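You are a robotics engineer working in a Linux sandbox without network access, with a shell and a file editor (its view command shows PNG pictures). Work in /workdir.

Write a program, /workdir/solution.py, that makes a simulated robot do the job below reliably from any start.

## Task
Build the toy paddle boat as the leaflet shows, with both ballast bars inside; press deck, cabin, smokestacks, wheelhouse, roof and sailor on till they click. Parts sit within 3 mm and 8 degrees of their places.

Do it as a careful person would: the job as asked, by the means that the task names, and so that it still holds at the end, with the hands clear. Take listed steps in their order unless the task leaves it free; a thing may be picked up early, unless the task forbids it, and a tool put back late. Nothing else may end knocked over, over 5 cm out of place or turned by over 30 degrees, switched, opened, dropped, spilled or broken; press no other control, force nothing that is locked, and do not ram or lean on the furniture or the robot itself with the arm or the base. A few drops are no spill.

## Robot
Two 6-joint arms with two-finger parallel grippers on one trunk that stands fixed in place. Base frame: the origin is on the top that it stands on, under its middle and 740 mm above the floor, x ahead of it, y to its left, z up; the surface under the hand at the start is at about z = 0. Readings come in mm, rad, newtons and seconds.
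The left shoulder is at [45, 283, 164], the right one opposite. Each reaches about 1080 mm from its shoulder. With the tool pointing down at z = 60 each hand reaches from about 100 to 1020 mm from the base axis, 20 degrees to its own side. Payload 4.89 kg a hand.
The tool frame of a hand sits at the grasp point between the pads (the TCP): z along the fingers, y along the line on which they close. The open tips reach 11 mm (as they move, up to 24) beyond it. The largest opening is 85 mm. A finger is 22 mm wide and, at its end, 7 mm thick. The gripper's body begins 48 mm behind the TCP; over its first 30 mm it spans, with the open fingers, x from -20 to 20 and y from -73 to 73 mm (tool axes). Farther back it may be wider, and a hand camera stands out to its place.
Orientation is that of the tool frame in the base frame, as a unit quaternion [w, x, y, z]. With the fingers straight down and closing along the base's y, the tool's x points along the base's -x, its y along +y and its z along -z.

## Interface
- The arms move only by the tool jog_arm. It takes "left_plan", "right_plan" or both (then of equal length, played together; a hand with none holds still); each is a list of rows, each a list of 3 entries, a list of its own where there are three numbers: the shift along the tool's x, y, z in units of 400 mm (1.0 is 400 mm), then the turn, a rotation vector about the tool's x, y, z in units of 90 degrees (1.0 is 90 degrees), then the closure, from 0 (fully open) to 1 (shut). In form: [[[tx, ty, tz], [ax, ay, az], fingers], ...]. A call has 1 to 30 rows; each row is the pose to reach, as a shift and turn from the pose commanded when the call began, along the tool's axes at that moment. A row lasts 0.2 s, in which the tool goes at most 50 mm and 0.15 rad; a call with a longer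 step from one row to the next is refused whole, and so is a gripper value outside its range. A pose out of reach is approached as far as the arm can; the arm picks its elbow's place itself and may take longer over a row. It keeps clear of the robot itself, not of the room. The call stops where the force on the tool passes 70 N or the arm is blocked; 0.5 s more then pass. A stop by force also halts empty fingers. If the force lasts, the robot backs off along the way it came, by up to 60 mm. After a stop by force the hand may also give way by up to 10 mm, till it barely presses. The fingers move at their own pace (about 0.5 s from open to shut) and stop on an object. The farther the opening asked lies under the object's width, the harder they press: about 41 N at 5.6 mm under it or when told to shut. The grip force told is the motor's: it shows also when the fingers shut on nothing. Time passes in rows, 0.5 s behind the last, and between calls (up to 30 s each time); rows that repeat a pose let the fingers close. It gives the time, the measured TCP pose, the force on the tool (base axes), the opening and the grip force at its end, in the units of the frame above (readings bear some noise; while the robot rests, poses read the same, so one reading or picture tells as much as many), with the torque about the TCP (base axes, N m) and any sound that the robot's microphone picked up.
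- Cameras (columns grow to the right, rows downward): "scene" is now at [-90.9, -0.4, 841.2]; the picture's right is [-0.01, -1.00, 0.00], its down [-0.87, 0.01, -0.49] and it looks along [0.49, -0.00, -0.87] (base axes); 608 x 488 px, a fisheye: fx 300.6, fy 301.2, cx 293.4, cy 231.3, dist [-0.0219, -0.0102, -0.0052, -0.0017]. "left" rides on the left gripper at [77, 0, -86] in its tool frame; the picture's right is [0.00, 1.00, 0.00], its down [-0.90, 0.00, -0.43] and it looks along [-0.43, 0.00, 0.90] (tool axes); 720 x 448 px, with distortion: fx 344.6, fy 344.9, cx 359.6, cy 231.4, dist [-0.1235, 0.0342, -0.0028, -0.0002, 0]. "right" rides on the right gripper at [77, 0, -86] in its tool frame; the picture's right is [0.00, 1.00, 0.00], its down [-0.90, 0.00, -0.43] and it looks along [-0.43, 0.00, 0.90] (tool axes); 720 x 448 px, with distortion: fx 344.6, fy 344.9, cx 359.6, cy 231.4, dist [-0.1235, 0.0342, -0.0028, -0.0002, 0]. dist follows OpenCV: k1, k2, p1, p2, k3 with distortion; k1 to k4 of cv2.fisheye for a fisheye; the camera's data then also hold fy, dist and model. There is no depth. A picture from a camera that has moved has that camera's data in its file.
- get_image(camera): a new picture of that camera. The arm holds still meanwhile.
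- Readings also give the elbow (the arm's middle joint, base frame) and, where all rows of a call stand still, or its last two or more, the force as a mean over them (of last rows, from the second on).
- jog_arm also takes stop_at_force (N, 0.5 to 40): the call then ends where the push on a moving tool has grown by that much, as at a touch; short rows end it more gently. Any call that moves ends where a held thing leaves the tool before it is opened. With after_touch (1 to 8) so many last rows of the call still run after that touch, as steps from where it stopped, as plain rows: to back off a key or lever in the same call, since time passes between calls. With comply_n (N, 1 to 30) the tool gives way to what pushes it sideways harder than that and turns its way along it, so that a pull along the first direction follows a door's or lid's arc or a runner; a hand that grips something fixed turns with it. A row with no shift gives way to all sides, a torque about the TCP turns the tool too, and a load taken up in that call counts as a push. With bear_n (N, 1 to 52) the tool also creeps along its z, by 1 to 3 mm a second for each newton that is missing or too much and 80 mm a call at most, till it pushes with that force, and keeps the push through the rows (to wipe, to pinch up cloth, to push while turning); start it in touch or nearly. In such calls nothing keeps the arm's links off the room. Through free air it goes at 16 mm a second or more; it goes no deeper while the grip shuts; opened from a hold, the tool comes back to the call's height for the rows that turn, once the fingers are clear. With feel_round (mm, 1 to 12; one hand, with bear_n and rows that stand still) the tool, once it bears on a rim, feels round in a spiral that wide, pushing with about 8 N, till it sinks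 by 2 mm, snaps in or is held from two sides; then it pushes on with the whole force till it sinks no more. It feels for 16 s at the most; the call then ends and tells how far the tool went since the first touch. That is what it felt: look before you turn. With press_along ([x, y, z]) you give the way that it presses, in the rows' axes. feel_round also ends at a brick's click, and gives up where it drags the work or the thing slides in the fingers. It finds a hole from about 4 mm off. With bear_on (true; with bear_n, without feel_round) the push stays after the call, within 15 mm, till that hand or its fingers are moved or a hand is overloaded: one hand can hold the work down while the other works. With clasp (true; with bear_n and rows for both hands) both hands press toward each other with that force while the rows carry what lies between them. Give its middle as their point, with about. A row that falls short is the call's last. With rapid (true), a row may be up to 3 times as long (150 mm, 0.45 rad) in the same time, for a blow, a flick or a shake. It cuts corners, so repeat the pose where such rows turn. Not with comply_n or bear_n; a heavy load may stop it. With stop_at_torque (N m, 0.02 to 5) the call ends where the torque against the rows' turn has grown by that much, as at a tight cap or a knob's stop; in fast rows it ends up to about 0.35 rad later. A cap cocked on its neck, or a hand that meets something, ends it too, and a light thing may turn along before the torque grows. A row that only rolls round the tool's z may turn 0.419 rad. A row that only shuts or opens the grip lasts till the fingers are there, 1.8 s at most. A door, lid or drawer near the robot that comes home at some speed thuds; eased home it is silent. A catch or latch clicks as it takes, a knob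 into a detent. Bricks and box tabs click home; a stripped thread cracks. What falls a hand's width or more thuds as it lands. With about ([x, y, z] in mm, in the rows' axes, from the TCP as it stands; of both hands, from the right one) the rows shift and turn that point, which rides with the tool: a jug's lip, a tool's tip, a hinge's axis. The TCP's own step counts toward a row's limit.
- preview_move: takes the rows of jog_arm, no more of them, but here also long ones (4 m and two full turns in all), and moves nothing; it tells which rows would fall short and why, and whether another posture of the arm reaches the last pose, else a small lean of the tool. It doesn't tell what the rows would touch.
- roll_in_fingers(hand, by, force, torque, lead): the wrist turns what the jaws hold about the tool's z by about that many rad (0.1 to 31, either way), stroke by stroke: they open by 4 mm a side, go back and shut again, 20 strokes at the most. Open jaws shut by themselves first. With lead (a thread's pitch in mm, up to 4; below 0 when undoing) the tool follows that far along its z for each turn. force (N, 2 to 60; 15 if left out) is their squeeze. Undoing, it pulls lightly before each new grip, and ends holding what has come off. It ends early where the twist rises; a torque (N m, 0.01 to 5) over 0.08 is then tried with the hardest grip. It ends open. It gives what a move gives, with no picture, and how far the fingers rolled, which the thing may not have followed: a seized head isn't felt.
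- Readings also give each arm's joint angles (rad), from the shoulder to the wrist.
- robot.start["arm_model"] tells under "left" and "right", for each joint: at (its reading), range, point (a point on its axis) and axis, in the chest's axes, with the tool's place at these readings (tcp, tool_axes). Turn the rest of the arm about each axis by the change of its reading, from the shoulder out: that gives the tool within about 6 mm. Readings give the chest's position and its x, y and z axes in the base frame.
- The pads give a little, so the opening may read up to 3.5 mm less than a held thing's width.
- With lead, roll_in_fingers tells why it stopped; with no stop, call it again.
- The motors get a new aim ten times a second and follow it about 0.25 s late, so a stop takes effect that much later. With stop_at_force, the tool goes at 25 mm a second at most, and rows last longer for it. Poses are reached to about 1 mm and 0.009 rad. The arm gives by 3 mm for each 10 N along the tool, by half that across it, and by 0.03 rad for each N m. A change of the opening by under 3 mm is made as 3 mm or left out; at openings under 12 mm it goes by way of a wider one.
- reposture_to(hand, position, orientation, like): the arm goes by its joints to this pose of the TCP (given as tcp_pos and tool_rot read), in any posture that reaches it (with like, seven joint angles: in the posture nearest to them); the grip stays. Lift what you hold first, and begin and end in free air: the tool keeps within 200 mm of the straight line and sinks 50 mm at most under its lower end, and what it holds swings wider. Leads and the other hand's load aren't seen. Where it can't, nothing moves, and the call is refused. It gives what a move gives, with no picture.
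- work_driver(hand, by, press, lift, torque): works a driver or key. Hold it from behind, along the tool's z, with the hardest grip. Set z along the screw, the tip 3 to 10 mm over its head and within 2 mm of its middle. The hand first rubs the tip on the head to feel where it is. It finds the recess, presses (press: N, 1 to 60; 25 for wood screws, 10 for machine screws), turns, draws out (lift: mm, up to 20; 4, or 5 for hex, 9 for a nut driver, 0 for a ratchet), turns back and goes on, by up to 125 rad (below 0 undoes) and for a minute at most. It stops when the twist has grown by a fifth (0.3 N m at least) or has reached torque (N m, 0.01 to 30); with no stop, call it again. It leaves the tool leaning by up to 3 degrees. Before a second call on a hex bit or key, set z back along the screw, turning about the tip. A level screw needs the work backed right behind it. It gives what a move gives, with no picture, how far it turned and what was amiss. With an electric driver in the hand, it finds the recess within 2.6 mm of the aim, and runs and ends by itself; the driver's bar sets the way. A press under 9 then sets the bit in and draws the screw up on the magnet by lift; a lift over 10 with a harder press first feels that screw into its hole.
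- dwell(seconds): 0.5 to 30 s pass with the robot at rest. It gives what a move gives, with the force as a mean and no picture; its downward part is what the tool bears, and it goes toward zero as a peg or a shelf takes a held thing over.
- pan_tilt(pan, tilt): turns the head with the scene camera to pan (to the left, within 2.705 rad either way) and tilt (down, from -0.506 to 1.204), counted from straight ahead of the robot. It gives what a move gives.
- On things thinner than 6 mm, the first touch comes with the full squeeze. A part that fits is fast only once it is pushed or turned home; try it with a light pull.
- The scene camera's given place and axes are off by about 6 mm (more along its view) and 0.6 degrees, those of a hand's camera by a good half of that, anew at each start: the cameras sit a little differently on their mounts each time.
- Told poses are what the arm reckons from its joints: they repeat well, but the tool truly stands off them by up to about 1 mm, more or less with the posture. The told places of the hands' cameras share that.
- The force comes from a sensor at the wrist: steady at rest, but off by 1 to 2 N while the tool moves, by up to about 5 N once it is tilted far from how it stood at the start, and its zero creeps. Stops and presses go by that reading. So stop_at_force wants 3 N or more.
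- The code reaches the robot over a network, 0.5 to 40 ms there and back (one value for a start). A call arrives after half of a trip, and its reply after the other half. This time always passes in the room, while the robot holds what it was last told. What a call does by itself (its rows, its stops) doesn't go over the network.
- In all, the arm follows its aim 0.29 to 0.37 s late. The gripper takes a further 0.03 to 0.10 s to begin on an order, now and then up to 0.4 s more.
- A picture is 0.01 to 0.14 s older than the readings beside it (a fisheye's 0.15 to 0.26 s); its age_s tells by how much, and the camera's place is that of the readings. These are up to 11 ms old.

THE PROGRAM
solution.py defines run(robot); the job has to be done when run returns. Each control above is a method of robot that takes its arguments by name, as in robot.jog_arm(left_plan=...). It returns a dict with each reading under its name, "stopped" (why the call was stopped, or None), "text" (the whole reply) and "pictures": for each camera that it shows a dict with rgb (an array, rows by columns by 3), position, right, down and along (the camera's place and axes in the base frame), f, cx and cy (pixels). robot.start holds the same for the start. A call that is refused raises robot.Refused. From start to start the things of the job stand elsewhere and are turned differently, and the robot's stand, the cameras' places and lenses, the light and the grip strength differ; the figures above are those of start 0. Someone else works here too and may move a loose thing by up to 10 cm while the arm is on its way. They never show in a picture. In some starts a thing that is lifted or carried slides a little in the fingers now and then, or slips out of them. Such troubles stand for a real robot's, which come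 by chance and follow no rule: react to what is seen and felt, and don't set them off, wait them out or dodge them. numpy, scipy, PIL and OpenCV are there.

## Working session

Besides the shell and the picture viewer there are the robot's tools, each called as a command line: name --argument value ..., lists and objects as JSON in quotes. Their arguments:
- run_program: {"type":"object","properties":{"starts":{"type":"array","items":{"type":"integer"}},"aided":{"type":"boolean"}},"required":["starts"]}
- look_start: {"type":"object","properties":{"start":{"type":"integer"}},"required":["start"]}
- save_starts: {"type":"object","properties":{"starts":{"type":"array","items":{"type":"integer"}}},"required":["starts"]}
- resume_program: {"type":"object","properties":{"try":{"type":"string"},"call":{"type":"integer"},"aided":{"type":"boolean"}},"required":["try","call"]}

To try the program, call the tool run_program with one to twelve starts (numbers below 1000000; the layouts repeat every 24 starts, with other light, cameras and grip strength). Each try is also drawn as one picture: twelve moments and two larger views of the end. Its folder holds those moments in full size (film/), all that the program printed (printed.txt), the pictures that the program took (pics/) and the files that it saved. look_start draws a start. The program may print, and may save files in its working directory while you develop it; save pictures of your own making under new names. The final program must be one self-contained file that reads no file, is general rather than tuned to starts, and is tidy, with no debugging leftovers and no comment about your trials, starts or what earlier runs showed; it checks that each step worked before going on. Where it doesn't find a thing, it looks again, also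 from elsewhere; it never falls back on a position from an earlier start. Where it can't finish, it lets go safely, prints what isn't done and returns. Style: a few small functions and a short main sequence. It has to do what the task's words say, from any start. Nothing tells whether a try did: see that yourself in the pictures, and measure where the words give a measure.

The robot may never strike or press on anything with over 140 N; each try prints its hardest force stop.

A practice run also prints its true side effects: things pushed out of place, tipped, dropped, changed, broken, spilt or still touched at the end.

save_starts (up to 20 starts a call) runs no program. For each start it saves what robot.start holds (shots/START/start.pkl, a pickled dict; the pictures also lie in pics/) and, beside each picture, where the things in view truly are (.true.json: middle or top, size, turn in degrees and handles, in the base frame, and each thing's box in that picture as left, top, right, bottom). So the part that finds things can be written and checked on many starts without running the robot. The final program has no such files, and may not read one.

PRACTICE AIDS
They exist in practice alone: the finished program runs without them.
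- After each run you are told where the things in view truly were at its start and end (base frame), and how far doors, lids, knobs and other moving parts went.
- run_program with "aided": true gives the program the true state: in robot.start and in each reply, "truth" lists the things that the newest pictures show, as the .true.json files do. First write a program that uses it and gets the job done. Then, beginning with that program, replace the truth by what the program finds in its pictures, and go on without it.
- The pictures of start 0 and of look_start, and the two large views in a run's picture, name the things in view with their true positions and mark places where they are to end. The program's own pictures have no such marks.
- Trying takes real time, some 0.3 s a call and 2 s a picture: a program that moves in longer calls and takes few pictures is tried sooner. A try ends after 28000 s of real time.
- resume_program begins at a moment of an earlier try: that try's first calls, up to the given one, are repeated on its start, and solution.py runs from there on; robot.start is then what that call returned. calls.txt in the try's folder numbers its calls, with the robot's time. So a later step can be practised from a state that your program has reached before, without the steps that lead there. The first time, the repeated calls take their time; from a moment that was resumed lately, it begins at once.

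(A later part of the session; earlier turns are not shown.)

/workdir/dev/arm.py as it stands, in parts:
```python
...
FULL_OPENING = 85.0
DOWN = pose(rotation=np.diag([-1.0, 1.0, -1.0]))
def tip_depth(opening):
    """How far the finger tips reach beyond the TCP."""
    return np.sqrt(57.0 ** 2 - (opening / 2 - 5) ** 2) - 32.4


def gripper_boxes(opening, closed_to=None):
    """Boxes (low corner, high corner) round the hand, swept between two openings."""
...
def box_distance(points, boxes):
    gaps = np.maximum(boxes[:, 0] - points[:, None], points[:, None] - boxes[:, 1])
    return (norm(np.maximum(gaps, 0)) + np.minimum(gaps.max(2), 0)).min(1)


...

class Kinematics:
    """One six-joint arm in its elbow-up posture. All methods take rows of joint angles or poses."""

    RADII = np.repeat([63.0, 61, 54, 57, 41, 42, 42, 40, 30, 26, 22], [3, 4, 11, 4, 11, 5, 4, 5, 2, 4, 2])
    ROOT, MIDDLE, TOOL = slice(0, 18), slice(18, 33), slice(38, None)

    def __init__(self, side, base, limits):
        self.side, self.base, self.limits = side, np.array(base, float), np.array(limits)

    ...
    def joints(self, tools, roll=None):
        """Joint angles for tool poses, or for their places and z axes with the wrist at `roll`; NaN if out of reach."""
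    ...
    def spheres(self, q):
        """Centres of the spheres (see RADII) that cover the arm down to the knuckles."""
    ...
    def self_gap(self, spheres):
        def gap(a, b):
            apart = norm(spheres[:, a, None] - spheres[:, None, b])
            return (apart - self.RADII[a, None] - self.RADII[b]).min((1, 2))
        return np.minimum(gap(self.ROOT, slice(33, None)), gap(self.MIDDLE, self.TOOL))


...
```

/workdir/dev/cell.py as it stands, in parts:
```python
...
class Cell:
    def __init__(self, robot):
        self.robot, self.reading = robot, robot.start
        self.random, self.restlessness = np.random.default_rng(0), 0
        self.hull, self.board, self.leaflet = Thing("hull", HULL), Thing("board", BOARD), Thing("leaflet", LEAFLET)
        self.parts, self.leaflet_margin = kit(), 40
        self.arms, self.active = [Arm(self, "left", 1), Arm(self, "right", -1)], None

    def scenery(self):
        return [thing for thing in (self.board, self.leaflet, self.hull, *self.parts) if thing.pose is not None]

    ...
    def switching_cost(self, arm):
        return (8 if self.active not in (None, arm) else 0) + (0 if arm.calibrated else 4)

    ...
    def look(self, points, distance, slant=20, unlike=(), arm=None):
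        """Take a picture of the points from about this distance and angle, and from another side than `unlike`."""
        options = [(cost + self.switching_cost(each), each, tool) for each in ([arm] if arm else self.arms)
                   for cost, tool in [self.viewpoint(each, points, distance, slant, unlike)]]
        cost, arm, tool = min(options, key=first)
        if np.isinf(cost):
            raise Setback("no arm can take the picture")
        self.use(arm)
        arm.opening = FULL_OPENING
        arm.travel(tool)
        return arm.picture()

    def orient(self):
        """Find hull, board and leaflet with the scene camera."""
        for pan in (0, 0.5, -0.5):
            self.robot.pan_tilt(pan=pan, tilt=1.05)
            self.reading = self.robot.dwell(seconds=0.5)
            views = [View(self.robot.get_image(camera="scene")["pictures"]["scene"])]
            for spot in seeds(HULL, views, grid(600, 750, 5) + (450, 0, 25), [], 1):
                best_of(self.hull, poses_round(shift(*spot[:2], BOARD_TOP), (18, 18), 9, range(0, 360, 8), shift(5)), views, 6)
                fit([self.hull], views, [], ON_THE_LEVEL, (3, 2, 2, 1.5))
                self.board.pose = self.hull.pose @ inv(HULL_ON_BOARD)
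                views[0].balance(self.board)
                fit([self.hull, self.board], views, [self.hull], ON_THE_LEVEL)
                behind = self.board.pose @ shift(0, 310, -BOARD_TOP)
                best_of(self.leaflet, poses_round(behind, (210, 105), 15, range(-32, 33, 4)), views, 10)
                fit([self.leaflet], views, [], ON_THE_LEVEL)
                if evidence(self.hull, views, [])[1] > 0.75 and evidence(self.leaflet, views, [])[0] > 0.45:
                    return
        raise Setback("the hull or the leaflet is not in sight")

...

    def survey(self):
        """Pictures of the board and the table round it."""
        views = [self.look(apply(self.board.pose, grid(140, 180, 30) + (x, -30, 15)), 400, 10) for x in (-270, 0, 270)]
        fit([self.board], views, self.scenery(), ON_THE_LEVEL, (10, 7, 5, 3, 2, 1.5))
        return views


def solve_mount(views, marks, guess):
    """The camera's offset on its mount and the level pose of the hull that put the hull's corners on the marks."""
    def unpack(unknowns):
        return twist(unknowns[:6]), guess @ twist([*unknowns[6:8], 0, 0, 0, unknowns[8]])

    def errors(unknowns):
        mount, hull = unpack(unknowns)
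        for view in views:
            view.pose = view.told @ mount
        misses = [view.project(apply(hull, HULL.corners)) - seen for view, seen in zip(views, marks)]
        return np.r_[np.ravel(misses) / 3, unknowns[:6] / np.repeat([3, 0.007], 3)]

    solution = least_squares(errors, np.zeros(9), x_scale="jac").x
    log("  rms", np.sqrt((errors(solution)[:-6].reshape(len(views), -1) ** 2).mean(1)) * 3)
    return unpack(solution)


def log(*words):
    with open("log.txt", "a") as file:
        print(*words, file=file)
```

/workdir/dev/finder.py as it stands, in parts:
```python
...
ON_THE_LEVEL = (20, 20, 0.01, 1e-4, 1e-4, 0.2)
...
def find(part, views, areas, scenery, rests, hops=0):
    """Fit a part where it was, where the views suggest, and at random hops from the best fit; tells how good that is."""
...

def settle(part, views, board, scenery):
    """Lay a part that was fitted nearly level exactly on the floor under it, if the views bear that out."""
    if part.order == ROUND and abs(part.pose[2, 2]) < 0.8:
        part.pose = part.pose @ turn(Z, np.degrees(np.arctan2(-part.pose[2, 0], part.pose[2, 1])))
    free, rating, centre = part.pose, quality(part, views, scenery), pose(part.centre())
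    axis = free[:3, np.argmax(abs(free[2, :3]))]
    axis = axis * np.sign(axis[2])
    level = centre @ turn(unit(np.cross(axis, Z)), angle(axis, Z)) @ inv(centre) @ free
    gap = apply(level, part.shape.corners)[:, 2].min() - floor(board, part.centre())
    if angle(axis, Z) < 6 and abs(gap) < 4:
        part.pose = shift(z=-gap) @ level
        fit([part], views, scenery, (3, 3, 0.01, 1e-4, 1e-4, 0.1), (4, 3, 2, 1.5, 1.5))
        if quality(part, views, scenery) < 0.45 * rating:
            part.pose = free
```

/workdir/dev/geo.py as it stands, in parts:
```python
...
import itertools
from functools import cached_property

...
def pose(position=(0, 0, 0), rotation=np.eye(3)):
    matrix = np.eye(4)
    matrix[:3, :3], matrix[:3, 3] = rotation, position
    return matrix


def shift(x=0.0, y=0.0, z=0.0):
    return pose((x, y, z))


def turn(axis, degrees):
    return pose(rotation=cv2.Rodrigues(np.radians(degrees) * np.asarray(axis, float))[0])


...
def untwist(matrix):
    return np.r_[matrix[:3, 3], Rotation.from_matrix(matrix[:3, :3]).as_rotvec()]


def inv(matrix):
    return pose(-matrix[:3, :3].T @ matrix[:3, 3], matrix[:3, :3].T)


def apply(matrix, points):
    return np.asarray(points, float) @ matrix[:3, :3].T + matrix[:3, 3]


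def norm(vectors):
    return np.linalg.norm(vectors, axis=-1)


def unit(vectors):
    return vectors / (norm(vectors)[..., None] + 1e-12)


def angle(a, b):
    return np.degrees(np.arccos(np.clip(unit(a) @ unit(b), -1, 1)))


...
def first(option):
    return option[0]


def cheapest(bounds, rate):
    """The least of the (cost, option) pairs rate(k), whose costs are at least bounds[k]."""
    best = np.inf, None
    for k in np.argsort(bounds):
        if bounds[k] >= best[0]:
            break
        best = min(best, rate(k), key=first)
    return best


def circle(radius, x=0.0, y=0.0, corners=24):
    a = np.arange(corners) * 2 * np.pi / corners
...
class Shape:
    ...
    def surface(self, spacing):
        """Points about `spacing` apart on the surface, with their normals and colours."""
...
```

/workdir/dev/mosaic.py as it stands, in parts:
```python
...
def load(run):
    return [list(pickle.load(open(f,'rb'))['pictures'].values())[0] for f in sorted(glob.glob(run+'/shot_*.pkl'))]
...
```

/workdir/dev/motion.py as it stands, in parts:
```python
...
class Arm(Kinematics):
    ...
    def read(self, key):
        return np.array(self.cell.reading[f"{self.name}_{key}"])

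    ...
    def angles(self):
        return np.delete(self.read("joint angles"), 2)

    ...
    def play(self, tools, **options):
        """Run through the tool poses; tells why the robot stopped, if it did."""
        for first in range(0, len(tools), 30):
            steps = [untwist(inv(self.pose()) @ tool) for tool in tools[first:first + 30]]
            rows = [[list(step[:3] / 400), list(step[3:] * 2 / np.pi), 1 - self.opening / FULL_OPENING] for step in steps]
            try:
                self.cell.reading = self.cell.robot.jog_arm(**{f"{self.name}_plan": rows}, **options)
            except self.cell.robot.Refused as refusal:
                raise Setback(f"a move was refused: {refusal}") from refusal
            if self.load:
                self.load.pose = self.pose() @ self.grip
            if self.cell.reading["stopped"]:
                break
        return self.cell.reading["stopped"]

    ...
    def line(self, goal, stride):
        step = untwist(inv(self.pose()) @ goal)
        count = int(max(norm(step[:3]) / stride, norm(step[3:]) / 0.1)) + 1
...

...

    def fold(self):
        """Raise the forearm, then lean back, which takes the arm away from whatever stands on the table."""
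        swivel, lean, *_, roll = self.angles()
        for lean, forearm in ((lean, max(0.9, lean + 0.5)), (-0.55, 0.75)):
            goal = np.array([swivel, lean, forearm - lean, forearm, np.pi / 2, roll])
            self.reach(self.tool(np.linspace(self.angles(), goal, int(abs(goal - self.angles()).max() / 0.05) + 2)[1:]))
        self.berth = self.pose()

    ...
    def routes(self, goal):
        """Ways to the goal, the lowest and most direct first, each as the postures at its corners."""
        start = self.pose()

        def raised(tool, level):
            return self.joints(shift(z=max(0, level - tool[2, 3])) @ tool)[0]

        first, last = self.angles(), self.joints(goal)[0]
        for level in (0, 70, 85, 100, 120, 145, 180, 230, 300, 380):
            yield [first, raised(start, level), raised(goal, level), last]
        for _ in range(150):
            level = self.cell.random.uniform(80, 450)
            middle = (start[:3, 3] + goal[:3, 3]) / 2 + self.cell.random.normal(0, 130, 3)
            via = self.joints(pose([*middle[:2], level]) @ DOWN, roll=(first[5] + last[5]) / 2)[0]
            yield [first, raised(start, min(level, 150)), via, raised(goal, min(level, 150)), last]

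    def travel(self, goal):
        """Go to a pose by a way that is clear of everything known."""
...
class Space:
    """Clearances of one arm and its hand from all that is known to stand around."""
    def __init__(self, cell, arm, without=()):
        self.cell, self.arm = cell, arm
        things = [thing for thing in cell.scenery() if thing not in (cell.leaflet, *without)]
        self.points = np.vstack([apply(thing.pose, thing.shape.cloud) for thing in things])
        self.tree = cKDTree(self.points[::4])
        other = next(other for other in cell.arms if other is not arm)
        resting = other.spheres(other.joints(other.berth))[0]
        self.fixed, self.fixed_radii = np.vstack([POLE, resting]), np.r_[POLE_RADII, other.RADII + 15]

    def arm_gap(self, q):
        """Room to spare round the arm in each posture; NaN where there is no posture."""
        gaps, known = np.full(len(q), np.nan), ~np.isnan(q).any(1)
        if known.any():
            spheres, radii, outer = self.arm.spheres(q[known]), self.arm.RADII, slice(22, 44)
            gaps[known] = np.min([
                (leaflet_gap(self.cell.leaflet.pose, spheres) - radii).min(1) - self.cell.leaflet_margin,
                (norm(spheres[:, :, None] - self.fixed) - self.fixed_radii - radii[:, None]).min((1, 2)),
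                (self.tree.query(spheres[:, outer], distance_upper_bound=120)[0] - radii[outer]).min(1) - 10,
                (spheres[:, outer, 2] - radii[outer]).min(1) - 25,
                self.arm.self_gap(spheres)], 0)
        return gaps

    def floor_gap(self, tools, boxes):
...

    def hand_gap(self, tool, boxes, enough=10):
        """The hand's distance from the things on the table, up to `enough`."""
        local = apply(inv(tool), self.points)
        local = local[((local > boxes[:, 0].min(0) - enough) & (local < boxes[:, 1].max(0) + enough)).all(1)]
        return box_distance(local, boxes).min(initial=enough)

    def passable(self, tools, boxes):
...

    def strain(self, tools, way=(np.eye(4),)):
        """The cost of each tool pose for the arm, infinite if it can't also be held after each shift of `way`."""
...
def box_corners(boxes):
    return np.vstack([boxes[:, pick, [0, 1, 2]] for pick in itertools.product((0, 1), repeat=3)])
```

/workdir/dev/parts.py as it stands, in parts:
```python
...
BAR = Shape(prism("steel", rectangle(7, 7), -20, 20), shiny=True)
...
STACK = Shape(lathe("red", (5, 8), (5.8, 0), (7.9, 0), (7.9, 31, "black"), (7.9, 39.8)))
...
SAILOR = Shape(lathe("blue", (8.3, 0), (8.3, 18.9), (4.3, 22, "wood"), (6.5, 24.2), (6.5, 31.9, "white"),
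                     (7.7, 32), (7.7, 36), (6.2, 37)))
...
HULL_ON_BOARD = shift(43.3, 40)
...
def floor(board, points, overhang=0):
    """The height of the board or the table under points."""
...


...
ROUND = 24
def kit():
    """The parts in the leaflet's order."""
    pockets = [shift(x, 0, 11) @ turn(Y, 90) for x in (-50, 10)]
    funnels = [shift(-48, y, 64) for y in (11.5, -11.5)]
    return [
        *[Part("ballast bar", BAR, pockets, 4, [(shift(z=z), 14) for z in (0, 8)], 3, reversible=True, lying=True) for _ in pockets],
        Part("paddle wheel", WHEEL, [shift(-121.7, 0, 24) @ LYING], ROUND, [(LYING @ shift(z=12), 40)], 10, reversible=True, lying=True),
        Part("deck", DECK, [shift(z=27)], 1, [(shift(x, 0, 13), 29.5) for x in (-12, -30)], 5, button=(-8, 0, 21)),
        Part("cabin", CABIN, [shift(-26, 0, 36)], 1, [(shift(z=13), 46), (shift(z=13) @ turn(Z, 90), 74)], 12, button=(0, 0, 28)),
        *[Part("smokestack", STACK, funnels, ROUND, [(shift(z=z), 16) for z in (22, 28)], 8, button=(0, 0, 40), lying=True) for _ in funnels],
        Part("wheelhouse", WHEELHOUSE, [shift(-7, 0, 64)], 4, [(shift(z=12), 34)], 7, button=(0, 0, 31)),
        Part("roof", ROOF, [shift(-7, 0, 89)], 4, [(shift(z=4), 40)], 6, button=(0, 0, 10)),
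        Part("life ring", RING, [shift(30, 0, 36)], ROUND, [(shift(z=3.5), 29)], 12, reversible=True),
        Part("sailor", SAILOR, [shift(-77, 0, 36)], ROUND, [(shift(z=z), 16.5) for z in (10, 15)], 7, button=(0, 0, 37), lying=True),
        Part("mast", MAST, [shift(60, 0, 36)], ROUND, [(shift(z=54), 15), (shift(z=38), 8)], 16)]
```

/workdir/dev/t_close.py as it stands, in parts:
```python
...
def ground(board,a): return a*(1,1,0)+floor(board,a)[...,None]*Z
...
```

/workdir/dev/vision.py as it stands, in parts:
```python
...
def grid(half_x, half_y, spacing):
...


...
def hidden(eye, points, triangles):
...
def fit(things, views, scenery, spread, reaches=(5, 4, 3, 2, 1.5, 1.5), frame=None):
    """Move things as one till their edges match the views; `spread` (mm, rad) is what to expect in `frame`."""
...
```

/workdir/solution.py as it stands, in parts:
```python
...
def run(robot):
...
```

```bash
cd /workdir/dev; python - <<'EOF'
s=open('finder.py').read()
i=s.index('def settle(')
s=s[:i]+'''def settle(part, views, board, scenery):
    """Lay a part that was fitted nearly level exactly on the board or the table, unless it lies across the board's edge."""
    if part.order == ROUND and abs(part.pose[2, 2]) < 0.8:
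        part.pose = part.pose @ turn(Z, np.degrees(np.arctan2(-part.pose[2, 0], part.pose[2, 1])))
    axis, centre = part.pose[:3, np.argmax(abs(part.pose[2, :3]))], pose(part.centre())
    axis = axis * np.sign(axis[2])
    level = centre @ turn(unit(np.cross(axis, Z)), angle(axis, Z)) @ inv(centre) @ part.pose
    corners, height = apply(level, part.shape.corners), floor(board, part.centre(), overhang=-6)
    gap = corners[:, 2].min() - height
    if angle(axis, Z) < 6 and abs(gap) < 3.5 and floor(board, corners).max() == height:
        part.pose = shift(z=-gap) @ level
        fit([part], views, scenery, (3, 3, 0.01, 1e-4, 1e-4, 0.1), (4, 3, 2, 1.5, 1.5))
'''
open('finder.py','w').write(s)

s=open('motion.py').read()
s=s.replace('''        for first in range(0, len(tools), 30):
            steps = [untwist(inv(self.pose()) @ tool) for tool in tools[first:first + 30]]''','''        for done in range(0, len(tools), 30):
            steps = [untwist(inv(self.pose()) @ tool) for tool in tools[done:done + 30]]''')
s=s.replace('''            if self.load:
                self.load.pose = self.pose() @ self.grip
            if self.cell.reading["stopped"]:''','''            self.cell.clicks += "snap" in self.cell.reading["text"]
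            if self.load:
                self.load.pose = self.pose() @ self.grip
            if self.cell.reading["stopped"]:''')
s=s.replace('''    def fold(self):''','''    def headroom(self, tool):
        """How far the hand and its load must rise from a pose to be above everything near them."""
        points = Space(self.cell, self, without=[self.load]).points
        top = points[norm(points[:, :2] - tool[:2, 3]) < 130, 2].max(initial=45)
        return max(0, top + 11 - apply(tool, box_corners(self.boxes()))[:, 2].min())

    def rise(self):
        self.play(self.line(shift(z=self.headroom(self.pose())) @ self.pose(), 10))

    def fold(self):''')
s=s.replace('''        first, last = self.angles(), self.joints(goal)[0]
''','''        origin, last = self.angles(), self.joints(goal)[0]
''').replace("yield [first, raised","yield [origin, raised").replace("roll=(first[5] + last[5])","roll=(origin[5] + last[5])")
open('motion.py','w').write(s)

s=open('cell.py').read()
s=s.replace("self.random, self.restlessness = np.random.default_rng(0), 0","self.random, self.restlessness, self.clicks = np.random.default_rng(0), 0, 0")
s=s.replace('''        best = np.inf, None
        for k in np.argsort(cost):
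            if cost[k] >= best[0]:
                break
            if space.passable(tools[k:k + 1], arm.boxes()):
                total = cost[k] + 40 * hidden(cameras[k, :3, 3], points, blinds).mean()
                best = min(best, (total, tools[k]), key=first)
        return best
''','''        boxes = arm.boxes() if arm.load else gripper_boxes(FULL_OPENING)

        def rate(k):
            if not space.passable(tools[k:k + 1], boxes):
                return np.inf, None
            return cost[k] + 40 * hidden(cameras[k, :3, 3], points, blinds).mean(), tools[k]

        return cheapest(cost, rate)
''')
s=s.replace('''        arm.opening = FULL_OPENING
        arm.travel(tool)''','''        arm.opening = arm.opening if arm.load else FULL_OPENING
        arm.travel(tool)''')
s=s.replace("grid(600, 750, 5) + (450, 0, 25), [], 1)","grid(600, 750, 5) + (450, 0, 25), 1)")
i=s.index('    def survey(self)'); j=s.index('def solve_mount')
s=s[:i]+'''    def ground(self, points):
        return points * (1, 1, 0) + floor(self.board, points)[..., None] * Z

    def survey(self):
        """Find the loose parts in pictures of the board and the table round it."""
        views = [self.look(apply(self.board.pose, grid(140, 180, 30) + (x, -30, 15)), 400, 10) for x in (-270, 0, 270)]
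        fit([self.board], views, self.scenery(), ON_THE_LEVEL, (10, 7, 5, 3, 2, 1.5))
        area = self.ground(apply(self.board.pose, grid(450, 230, 3)))
        loose = [part for part in self.parts if part.seat is None]
        for part in loose:
            part.pose = None
        for part in sorted(loose, key=lambda part: (part.shape.shiny, -np.prod(np.ptp(part.shape.corners, axis=0)))):
            rating = find(part, views, [area], self.scenery(), part.rests[:1])
            log("survey", part.name, round(rating, 2), self.robot.check(part))
            if rating < 0.25:
                part.pose = None


'''+s[j:]
open('cell.py','w').write(s)
EOF
cat > plan.py <<'EOF'
from cell import *

# ---------------------------------------------------------------- choosing grasps

PICK_SPREAD, RELEASE_SPREAD = 14, 9


class Grasp:
    """A way to hold a part: the tool's pose in the part's frame, the width between the pads and how poor a hold it is."""

    def __init__(self, tool, width, cost=0):
        self.tool, self.width, self.cost = tool, width, cost


@cache
def grasps(part):
    skin, found = part.shape.surface(spacing=1.2)[0], []
    for rank, (pinch, width) in enumerate(part.pinches):
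        tip = tip_depth(width)
        for lean, back in itertools.product(range(0, 360, 15), (0, 2, 4, 6)):
            tool = pinch @ turn(Y, lean) @ DOWN @ shift(z=2 - back - tip)
            x, y, z = apply(inv(tool), skin).T
            touched = ((abs(y) > width / 2 - 1.2) & (abs(x) < 11) & (z < tip) & (z > tip - 37)).sum()
            if touched and box_distance(apply(inv(tool), part.shape.cloud), gripper_boxes(width + 3)).min() > 0.7:
                found.append((touched, rank, tool, width))
    most = max(found, key=first)[0]
    return [Grasp(tool @ flip, width, rank + 4 * np.log2(most / touched) ** 1.3)
            for touched, rank, tool, width in found if touched > 0.12 * most for flip in (np.eye(4), turn(Z, 180))]


def way_in(tool):
    """The direction from which open fingers come down on either side of a part."""
    return unit(Z - tool[2, 1] * tool[:3, 1])


class Stances:
    """The tool poses in which each of some grasps holds a part at each of some targets, with their costs."""

    def __init__(self, space, holds, targets, spread):
        self.space, self.tools = space, targets @ np.array([hold.tool for hold in holds])[:, None]
        self.boxes = [gripper_boxes(min(FULL_OPENING, hold.width + spread), hold.width) for hold in holds]
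        lean = np.degrees(np.arccos(np.clip(-self.tools[..., 2, 2], -1, 1)))
        cant = np.degrees(np.arcsin(np.clip(abs(self.tools[..., 2, 1]), 0, 1)))
        self.costs = np.where((lean < 65) & (cant < 35), 0.06 * lean + 0.002 * lean ** 2 + 0.1 * cant, np.inf)
        for costs, tools, boxes in zip(self.costs, self.tools, self.boxes):
            open_to = np.isfinite(costs)
            costs[open_to] += crowding(space.floor_gap(tools[open_to], boxes)) / 2
        open_to = np.isfinite(self.costs)
        self.costs[open_to] += space.strain(self.tools[open_to], way=[shift(z=z) for z in (0, 70)])

    def best(self, hold):
        def rate(k):
            tool = self.tools[hold, k]
            gap = min(self.space.hand_gap(pose(up * way_in(tool)) @ tool, self.boxes[hold]) for up in (0, 7, 15, 25, 40, 60))
            return self.costs[hold, k] + crowding(gap), tool

        return cheapest(self.costs[hold], rate)


def crowding(gap):
    return np.where(gap > 0.8, 8 / np.clip(gap, 0.8, 10) - 0.8, np.inf)


def seat_targets(cell, part):
    taken = [other.seat for other in cell.parts if other is not part and other.seats is part.seats]
    return np.vstack([cell.hull.pose @ seat @ part.likenesses for k, seat in enumerate(part.seats) if k not in taken])


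def choose_grasp(cell, part, targets):
    """The best (arm, grasp, tool pose) to pick a part up so that it can be put down at one of the targets."""
    holds, options = grasps(part), []
    for arm in cell.arms:
        space = Space(cell, arm, without=[part])
        picks = Stances(space, holds, part.pose @ part.likenesses, PICK_SPREAD)
        usable = np.flatnonzero(np.isfinite(picks.costs.min(1)))
        if len(usable):
            places = Stances(space, [holds[k] for k in usable], targets, RELEASE_SPREAD)
            own = np.array([holds[k].cost for k in usable]) + cell.switching_cost(arm)

            def rate(k):
                cost, tool = picks.best(usable[k])
                return own[k] + cost + (places.best(k)[0] if np.isfinite(cost) else 0), (arm, holds[usable[k]].width, tool)

            options.append(cheapest(own + picks.costs[usable].min(1) + places.costs.min(1), rate))
    return min(options, key=first, default=(np.inf, None))
EOF
sed -i 's/^from functools import cached_property/from functools import cache, cached_property/' geo.py
python - <<'EOF'
s=open('/workdir/dev/parts.py').read()
s=s.replace("button=(0, 0, 28))","button=(-4, 0, 27.7))").replace("button=(-8, 0, 21))","button=(-12, 0, 21.1))").replace("button=(0, 0, 40)","button=(0, 0, 39.8)").replace("button=(0, 0, 31)","button=(0, 0, 30.4)").replace("button=(0, 0, 10)","button=(0, 0, 9.4)")
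open('/workdir/dev/parts.py','w').write(s)
EOF
cat > t_plan.py <<'EOF'
from plan import *
from reach import truth as TR
import pickle,sys,time,json
np.set_printoptions(precision=1, suppress=True, linewidth=200)
KEY={'ballast bar':'bar','paddle wheel':'paddle wheel','deck':'deck','cabin':'cabin','smokestack':'smokestack','wheelhouse':'boat wheelhouse','roof':'roof','life ring':'ring','sailor':'sailor','mast':'mast'}
class Fake:
    def __init__(s,n): s.start=pickle.load(open(f'/workdir/shots/{n}/start.pkl','rb'))
def world(n):
    cell=Cell(Fake(n)); T=TR(n); cell.leaflet_margin=18
    g=lambda k:[t for t in T if k in t['name']]
    h=g('hull')[0]; cell.hull.pose=shift(*h['centre'][:2],9)@turn(Z,h['yaw'])@shift(21.3); cell.board.pose=cell.hull.pose@inv(HULL_ON_BOARD)
    l=g('leaflet')[0]; cell.leaflet.pose=shift(*l['centre'][:2])@turn(Z,l['yaw'])
    for a in cell.arms:
        q=a.angles(); q=np.array([q[0],-0.55,1.3,0.75,np.pi/2,q[5]]); a.berth=a.tool(q)[0]; a.calibrated=True
    used=[]
    for p in cell.parts:
        c=[t for t in g(KEY[p.name]) if t not in used]
        if not c: continue
        t=c[0]; used.append(t)
        yaw=t['yaw']+(90 if p.shape is BAR else 0)
        if p.shape in (STACK,SAILOR): yaw=np.random.uniform(0,360)
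        R=turn(Z,yaw)@pose(rotation=p.rests[0][:3,:3])
        P=pose(t['centre'])@R@pose(-p.shape.centre)
        pts=apply(P,p.shape.cloud); p.pose=shift(z=(floor(cell.board,pts)-pts[:,2]).max())@P
    return cell
if __name__=='__main__':
  for n in map(int,sys.argv[1:]):
    np.random.seed(n); cell=world(n); line=''; t0=time.time()
    for p in cell.parts:
        if p.pose is None: line+=f' {p.name[-5:]}:?'; continue
        cost,o=choose_grasp(cell,p,seat_targets(cell,p))
        if np.isinf(cost): line+=f' {p.name[-5:]}:NONE'
        else:
            arm,w,tool=o; cell.active=arm
            c2,t2=Stances(Space(cell,arm,[p]),[Grasp(inv(p.pose)@tool,w)],seat_targets(cell,p),RELEASE_SPREAD).best(0)
            tip=apply(inv(p.pose)@tool,[0,0,tip_depth(w)])
            line+=f' {p.name[-5:]}:{arm.name[0].upper()}{cost:.0f}/{angle(tool[:3,2],-Z):.0f}/{angle(t2[:3,2],-Z):.0f}'+(str(tip) if len(sys.argv)<4 else '')
        k=[q.seat for q in cell.parts if q.seats is p.seats].count(0)
        p.seat=k; p.pose=cell.hull.pose@p.seats[k]
    print(n,f'{time.time()-t0:.0f}s',line,flush=True)
EOF
export OMP_NUM_THREADS=1 OPENBLAS_NUM_THREADS=1; timeout 550 python t_plan.py 1 12
```

```text
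1 77s  t bar:R10/0/0[-0.  0. -0.] t bar:R10/0/0[-0. -0. -0.] wheel:R7/0/0[-0. 12. -0.] deck:R3/0/0[-12.   0.  11.] cabin:R7/0/0[ 0.  0. 11.] stack:NONE stack:R40/30/60[-0.  0. 22.] house:R6/15/15[-0.  -0.5 10.1] roof:L14/0/0[0. 0. 2.]  ring:L12/15/15[ 0.  -0.   5.5] ailor:NONE mast:L7/0/0[ 0.  0. 52.]
12 76s  t bar:R14/0/0[0. 0. 0.] t bar:R12/0/0[-0. -0. -0.] wheel:R9/30/0[5.  8.7 0. ] deck:NONE cabin:R8/0/0[ 0.  0. 11.] stack:NONE stack:NONE house:R2/0/0[ 0.  0. 10.] roof:R5/0/0[0. 0. 2.]  ring:R12/15/15[-0.   0.   5.5] ailor:R27/61/30[-0.3  1.  11.7] mast:R7/0/0[ 0.  0. 52.]
```

```bash
cd /workdir/dev; export OMP_NUM_THREADS=1 OPENBLAS_NUM_THREADS=1; cat > t_dbg.py <<'EOF'
from t_plan import *
import cProfile,pstats
n=int(sys.argv[1]); idx=int(sys.argv[2]); np.random.seed(n); cell=world(n)
for p in cell.parts[:idx]:
    k=[q.seat for q in cell.parts if q.seats is p.seats].count(0); p.seat=k; p.pose=cell.hull.pose@p.seats[k]
p=cell.parts[idx]; print(p.name,p.centre(),apply(inv(cell.board.pose),p.centre()),p.pose[:3,2])
holds=grasps(p)
for arm in cell.arms:
    space=Space(cell,arm,[p])
    a=Stances(space,holds,p.pose@p.likenesses,PICK_SPREAD); b=Stances(space,holds,seat_targets(cell,p),RELEASE_SPREAD)
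    for k,h in enumerate(holds):
        if np.isfinite(b.costs[k].min()) and (np.isfinite(a.costs[k].min()) or len(sys.argv)>3):
            print(arm.name,k,f'lean {angle(h.tool[:3,2],-Z):.0f} cam{h.tool[2,0]:.0f} tip',apply(h.tool,[0,0,tip_depth(h.width)]),f'own {h.cost:.1f} pick {a.costs[k].min():.1f} {a.best(k)[0]:.1f} place {b.costs[k].min():.1f} {b.best(k)[0]:.1f}')
cProfile.run('choose_grasp(cell,p,seat_targets(cell,p))','/tmp/prof'); pstats.Stats('/tmp/prof').sort_stats('tottime').print_stats(6)
EOF
python t_dbg.py 1 5 | cut -c1-170; python t_dbg.py 1 10 | head -30| cut -c1-170
```

```text
smokestack [745.   54.   16.9] [ 165.  -145.     7.9] [0.5 0.9 0. ]
left 21 lean 30 cam-0 tip [ 1.   0.  23.7] own 3.9 pick 24.1 inf place 4.4 4.4
left 23 lean 30 cam-0 tip [ 2.   0.  25.5] own 5.3 pick 23.2 inf place 4.4 4.4
left 28 lean 45 cam1 tip [ 1.4  0.  23.4] own 5.9 pick 16.6 inf place 7.6 7.6
left 29 lean 45 cam-1 tip [ 1.4  0.  23.4] own 5.9 pick 15.3 inf place 7.9 7.9
left 30 lean 45 cam1 tip [ 2.8  0.  24.8] own 8.0 pick 15.3 inf place 7.6 7.6
left 31 lean 45 cam-1 tip [ 2.8  0.  24.8] own 8.0 pick 13.9 inf place 7.9 7.9
left 34 lean 60 cam1 tip [ 0.  0. 22.] own 5.9 pick 10.2 inf place 11.7 11.9
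left 35 lean 60 cam-1 tip [ 0.  0. 22.] own 5.9 pick 9.1 inf place 13.3 13.5
left 36 lean 60 cam1 tip [ 1.7  0.  23. ] own 8.8 pick 9.4 inf place 11.7 11.7
left 37 lean 60 cam-1 tip [ 1.7  0.  23. ] own 8.8 pick 8.2 inf place 13.3 13.3
left 38 lean 60 cam1 tip [ 3.5  0.  24. ] own 14.1 pick 9.0 inf place 11.7 11.7
left 39 lean 60 cam-1 tip [ 3.5  0.  24. ] own 14.1 pick 7.8 inf place 13.3 13.3
left 150 lean 60 cam-1 tip [ 0.  0. 22.] own 6.2 pick 9.1 inf place 13.3 13.5
left 151 lean 60 cam1 tip [ 0.  0. 22.] own 6.2 pick 10.2 inf place 11.7 11.9
left 152 lean 60 cam-1 tip [-1.7  0.  23. ] own 8.9 pick 8.2 inf place 13.3 13.3
left 153 lean 60 cam1 tip [-1.7  0.  23. ] own 8.9 pick 9.4 inf place 11.7 11.7
left 154 lean 60 cam-1 tip [-3.5  0.  24. ] own 14.3 pick 7.8 inf place 13.3 13.3
left 155 lean 60 cam1 tip [-3.5  0.  24. ] own 14.3 pick 9.0 inf place 11.7 11.7
left 160 lean 45 cam-1 tip [-1.4  0.  23.4] own 5.9 pick 15.3 inf place 7.9 7.9
left 161 lean 45 cam1 tip [-1.4  0.  23.4] own 5.9 pick 16.6 inf place 7.6 7.6
left 162 lean 45 cam-1 tip [-2.8  0.  24.8] own 8.4 pick 13.9 inf place 7.9 7.9
left 163 lean 45 cam1 tip [-2.8  0.  24.8] own 8.4 pick 15.3 inf place 7.6 7.6
left 168 lean 30 cam-1 tip [-1.   0.  23.7] own 3.9 pick 24.1 inf place 4.4 4.4
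left 170 lean 30 cam-1 tip [-2.   0.  25.5] own 5.2 pick 23.2 inf place 4.4 4.4
left 201 lean 30 cam-0 tip [ 1.   0.  29.7] own 8.7 pick 22.7 inf place 4.4 4.4
left 203 lean 30 cam-0 tip [ 2.   0.  31.5] own 11.2 pick 22.2 inf place 4.4 4.4
left 208 lean 45 cam1 tip [ 1.4  0.  29.4] own 9.0 pick 16.5 inf place 7.6 7.6
left 209 lean 45 cam-1 tip [ 1.4  0.  29.4] own 9.0 pick 15.1 inf place 7.9 7.9
left 210 lean 45 cam1 tip [ 2.8  0.  30.8] own 12.2 pick 15.1 inf place 7.6 7.6
left 211 lean 45 cam-1 tip [ 2.8  0.  30.8] own 12.2 pick 13.8 inf place 7.9 7.9
left 214 lean 60 cam1 tip [ 0.  0. 28.] own 7.3 pick 10.3 inf place 11.7 11.7
left 215 lean 60 cam-1 tip [ 0.  0. 28.] own 7.3 pick 9.1 inf place 13.1 13.1
left 216 lean 60 cam1 tip [ 1.7  0.  29. ] own 10.7 pick 9.4 inf place 11.7 11.7
left 217 lean 60 cam-1 tip [ 1.7  0.  29. ] own 10.7 pick 8.3 inf place 13.1 13.1
left 218 lean 60 cam1 tip [ 3.5  0.  30. ] own 16.9 pick 9.0 inf place 11.7 11.7
left 219 lean 60 cam-1 tip [ 3.5  0.  30. ] own 16.9 pick 7.9 inf place 13.2 13.2
left 330 lean 60 cam-1 tip [ 0.  0. 28.] own 7.3 pick 9.1 inf place 13.1 13.1
left 331 lean 60 cam1 tip [ 0.  0. 28.] own 7.3 pick 10.3 inf place 11.7 11.7
left 332 lean 60 cam-1 tip [-1.7  0.  29. ] own 10.4 pick 8.3 inf place 13.1 13.1
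left 333 lean 60 cam1 tip [-1.7  0.  29. ] own 10.4 pick 9.4 inf place 11.7 11.7
left 334 lean 60 cam-1 tip [-3.5  0.  30. ] own 15.3 pick 7.9 inf place 13.2 13.2
left 335 lean 60 cam1 tip [-3.5  0.  30. ] own 15.3 pick 9.0 inf place 11.7 11.7
left 340 lean 45 cam-1 tip [-1.4  0.  29.4] own 9.3 pick 15.1 inf place 7.9 7.9
left 341 lean 45 cam1 tip [-1.4  0.  29.4] own 9.3 pick 16.5 inf place 7.6 7.6
left 342 lean 45 cam-1 tip [-2.8  0.  30.8] own 11.5 pick 13.8 inf place 7.9 7.9
left 343 lean 45 cam1 tip [-2.8  0.  30.8] own 11.5 pick 15.1 inf place 7.6 7.6
left 348 lean 30 cam-1 tip [-1.   0.  29.7] own 8.6 pick 22.7 inf place 4.4 4.4
left 350 lean 30 cam-1 tip [-2.   0.  31.5] own 10.8 pick 22.2 inf place 4.4 4.4
Wed Dec 30 06:21:58 2026    /tmp/prof

         80399 function calls (80351 primitive calls) in 1.991 seconds

   Ordered by: internal time
   List reduced from 156 to 6 due to restriction <6>

   ncalls  tottime  percall  cumtime  percall filename:lineno(function)
     4328    0.753    0.000    0.753    0.000 {method 'reduce' of 'numpy.ufunc' objects}
        8    0.460    0.058    1.354    0.169 /workdir/dev/motion.py:166(arm_gap)
     1208    0.113    0.000    0.113    0.000 /workdir/dev/geo.py:44(apply)
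      288    0.096    0.000    0.412    0.001 /workdir/dev/motion.py:183(hand_gap)
       12    0.062    0.005    0.154    0.013 /workdir/dev/arm.py:105(gap)


sailor [729.   90.   17.3] [ 201.  -129.     8.3] [ 0. -1.  0.]
left 32 lean 60 cam1 tip [-1.7  0.   9. ] own 1.2 pick 13.1 13.1 place 14.3 inf
left 33 lean 60 cam-1 tip [-1.7  0.   9. ] own 1.2 pick 12.4 12.4 place 13.7 inf
left 34 lean 60 cam1 tip [ 0.  0. 10.] own 2.9 pick 10.6 10.6 place 14.3 inf
left 35 lean 60 cam-1 tip [ 0.  0. 10.] own 2.9 pick 9.9 9.9 place 13.7 inf
left 36 lean 60 cam1 tip [ 1.7  0.  11. ] own 7.3 pick 10.0 10.0 place 14.4 inf
left 37 lean 60 cam-1 tip [ 1.7  0.  11. ] own 7.3 pick 9.3 9.3 place 13.7 inf
left 38 lean 60 cam1 tip [ 3.5  0.  12. ] own 13.0 pick 9.8 9.8 place 14.4 inf
left 39 lean 60 cam-1 tip [ 3.5  0.  12. ] own 13.0 pick 9.1 9.1 place 13.7 inf
left 150 lean 60 cam-1 tip [1.7 0.  9. ] own 1.4 pick 12.4 12.4 place 13.7 inf
left 151 lean 60 cam1 tip [1.7 0.  9. ] own 1.4 pick 13.1 13.1 place 14.3 inf
left 152 lean 60 cam-1 tip [ 0.  0. 10.] own 3.3 pick 9.9 9.9 place 13.7 inf
left 153 lean 60 cam1 tip [ 0.  0. 10.] own 3.3 pick 10.6 10.6 place 14.3 inf
left 154 lean 60 cam-1 tip [-1.7  0.  11. ] own 6.9 pick 9.3 9.3 place 13.7 inf
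left 155 lean 60 cam1 tip [-1.7  0.  11. ] own 6.9 pick 10.0 10.0 place 14.4 inf
left 156 lean 60 cam-1 tip [-3.5  0.  12. ] own 13.0 pick 9.1 9.1 place 13.7 inf
left 157 lean 60 cam1 tip [-3.5  0.  12. ] own 13.0 pick 9.8 9.8 place 14.4 inf
left 212 lean 60 cam1 tip [-1.7  0.  14. ] own 4.9 pick 13.6 13.6 place 14.3 inf
left 213 lean 60 cam-1 tip [-1.7  0.  14. ] own 4.9 pick 12.9 12.9 place 13.5 inf
left 214 lean 60 cam1 tip [ 0.  0. 15.] own 9.5 pick 11.1 11.1 place 14.3 inf
left 215 lean 60 cam-1 tip [ 0.  0. 15.] own 9.5 pick 10.5 10.5 place 13.6 inf
left 216 lean 60 cam1 tip [ 1.7  0.  16. ] own 16.2 pick 10.6 10.6 place 14.4 inf
left 217 lean 60 cam-1 tip [ 1.7  0.  16. ] own 16.2 pick 9.9 9.9 place 13.6 inf
left 330 lean 60 cam-1 tip [ 1.7  0.  14. ] own 4.9 pick 12.9 12.9 place 13.5 inf
left 331 lean 60 cam1 tip [ 1.7  0.  14. ] own 4.9 pick 13.6 13.6 place 14.3 inf
left 332 lean 60 cam-1 tip [ 0.  0. 15.] own 9.5 pick 10.5 10.5 place 13.6 inf
left 333 lean 60 cam1 tip [ 0.  0. 15.] own 9.5 pick 11.1 11.1 place 14.3 inf
left 334 lean 60 cam-1 tip [-1.7  0.  16. ] own 16.5 pick 9.9 9.9 place 13.6 inf
left 335 lean 60 cam1 tip [-1.7  0.  16. ] own 16.5 pick 10.6 10.6 place 14.4 inf
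Wed Dec 30 06:22:33 2026    /tmp/prof
```

```bash
cd /workdir/dev; export OMP_NUM_THREADS=1 OPENBLAS_NUM_THREADS=1; python - <<'EOF'
s=open('arm.py').read()
s=s.replace('''        def gap(a, b):
            apart = norm(spheres[:, a, None] - spheres[:, None, b])
            return (apart - self.RADII[a, None] - self.RADII[b]).min((1, 2))
        return np.minimum(gap(self.ROOT, slice(33, None)), gap(self.MIDDLE, self.TOOL))
''','''        return np.minimum(*(sphere_gap(spheres[:, a], self.RADII[a], spheres[:, b], self.RADII[b])
                            for a, b in ((self.ROOT, slice(33, None)), (self.MIDDLE, self.TOOL))))
''')
s=s.replace('''class Kinematics:''','''def sphere_gap(centres, radii, others, other_radii):
    a, b = np.float32(centres), np.float32(others).swapaxes(-1, -2)
    apart = np.sqrt(abs((a * a).sum(-1, keepdims=True) - 2 * a @ b + (b * b).sum(-2, keepdims=True)))
    return ((apart - np.float32(other_radii)).min(-1) - radii).min(-1)


class Kinematics:''')
s=s.replace('''    gaps = np.maximum(boxes[:, 0] - points[:, None], points[:, None] - boxes[:, 1])
    return (norm(np.maximum(gaps, 0)) + np.minimum(gaps.max(2), 0)).min(1)''','''    points = np.float32(points.T[:, None], order="C")
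    low, high = np.float32(boxes.transpose(1, 2, 0)[..., None])
    return np.sqrt((np.maximum(np.maximum(low - points, points - high), 0) ** 2).sum(0).min(0))''').replace('np.float32(points.T[:, None], order="C")','np.ascontiguousarray(points.T[:, None], np.float32)')
open('arm.py','w').write(s)
s=open('motion.py').read()
s=s.replace("(norm(spheres[:, :, None] - self.fixed) - self.fixed_radii - radii[:, None]).min((1, 2)),","sphere_gap(spheres, radii, self.fixed, self.fixed_radii),")
s=s.replace("distance_upper_bound=120","distance_upper_bound=85").replace("self.tree = cKDTree(self.points[::4])","self.tree = cKDTree(np.unique((self.points / 6).round(), axis=0) * 6)")
s=s.replace('''        local = apply(inv(tool), self.points)
        local = local[((local > boxes[:, 0].min(0) - enough) & (local < boxes[:, 1].max(0) + enough)).all(1)]
        return box_distance(local, boxes).min(initial=enough)''','''        low, high = (apply(tool, box_corners(boxes)).min(0) - enough, apply(tool, box_corners(boxes)).max(0) + enough)
        x, y, z = self.points.T
        near = self.points[(x > low[0]) & (x < high[0]) & (y > low[1]) & (y < high[1]) & (z > low[2])]
        return box_distance(apply(inv(tool), near), boxes).min(initial=enough)''')
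s=s.replace('''    return np.vstack([boxes[:, pick, [0, 1, 2]] for pick in itertools.product((0, 1), repeat=3)])''','''    return boxes[:, list(itertools.product((0, 1), repeat=3)), [0, 1, 2]].reshape(-1, 3)''')
open('motion.py','w').write(s)
s=open('plan.py').read()
s=s.replace("itertools.product(range(0, 360, 15), (0, 2, 4, 6))","itertools.product(range(0, 360 if part.order % 2 else 181, 15), (0, 2, 4, 6))")
s=s.replace('''            gap = min(self.space.hand_gap(pose(up * way_in(tool)) @ tool, self.boxes[hold]) for up in (0, 7, 15, 25, 40, 60))
''','''            gap = np.inf
            for up in (0, 7, 15, 25, 40, 60):
                gap = min(gap, self.space.hand_gap(pose(up * way_in(tool)) @ tool, self.boxes[hold])) if gap else 0
''')
open('plan.py','w').write(s)
EOF
python - <<'EOF'
import sys; sys.argv=['x','1','2','3','4']
from t_plan import *
import cProfile,pstats
cell=world(1)
def go():
    for p in cell.parts:
        t=time.time(); c=choose_grasp(cell,p,seat_targets(cell,p))[0]; print(p.name,len(grasps(p)),round(c,1),round(time.time()-t,1))
        k=[q.seat for q in cell.parts if q.seats is p.seats].count(0); p.seat=k; p.pose=cell.hull.pose@p.seats[k]
cProfile.run('go()','/tmp/prof'); pstats.Stats('/tmp/prof').sort_stats('tottime').print_stats(8)
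EOF
```

```text
ballast bar 208 10.3 0.3
ballast bar 208 9.8 0.3
paddle wheel 46 7.3 0.6
deck 56 2.6 0.4
cabin 384 6.6 0.3
smokestack 196 inf 0.2
smokestack 196 26.3 0.2
wheelhouse 104 2.6 0.2
roof 102 5.6 0.1
life ring 86 12.7 1.5
sailor 194 inf 0.2
mast 120 6.9 0.5
Wed Dec 30 06:23:08 2026    /tmp/prof

         543621 function calls (543443 primitive calls) in 4.859 seconds

   Ordered by: internal time
   List reduced from 197 to 8 due to restriction <8>

   ncalls  tottime  percall  cumtime  percall filename:lineno(function)
     3880    0.722    0.000    0.913    0.000 /workdir/dev/arm.py:31(box_distance)
     2672    0.628    0.000    1.694    0.001 /workdir/dev/motion.py:183(hand_gap)
    33769    0.565    0.000    0.565    0.000 {method 'reduce' of 'numpy.ufunc' objects}
       24    0.519    0.022    0.519    0.022 {method 'sort' of 'numpy.ndarray' objects}
    15512    0.484    0.000    0.489    0.000 /workdir/dev/geo.py:44(apply)
      240    0.327    0.001    0.568    0.002 /workdir/dev/arm.py:41(sphere_gap)
    10024    0.123    0.000    0.137    0.000 /workdir/dev/motion.py:206(box_corners)
       12    0.093    0.008    0.717    0.060 /workdir/dev/plan.py:15(grasps)
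```

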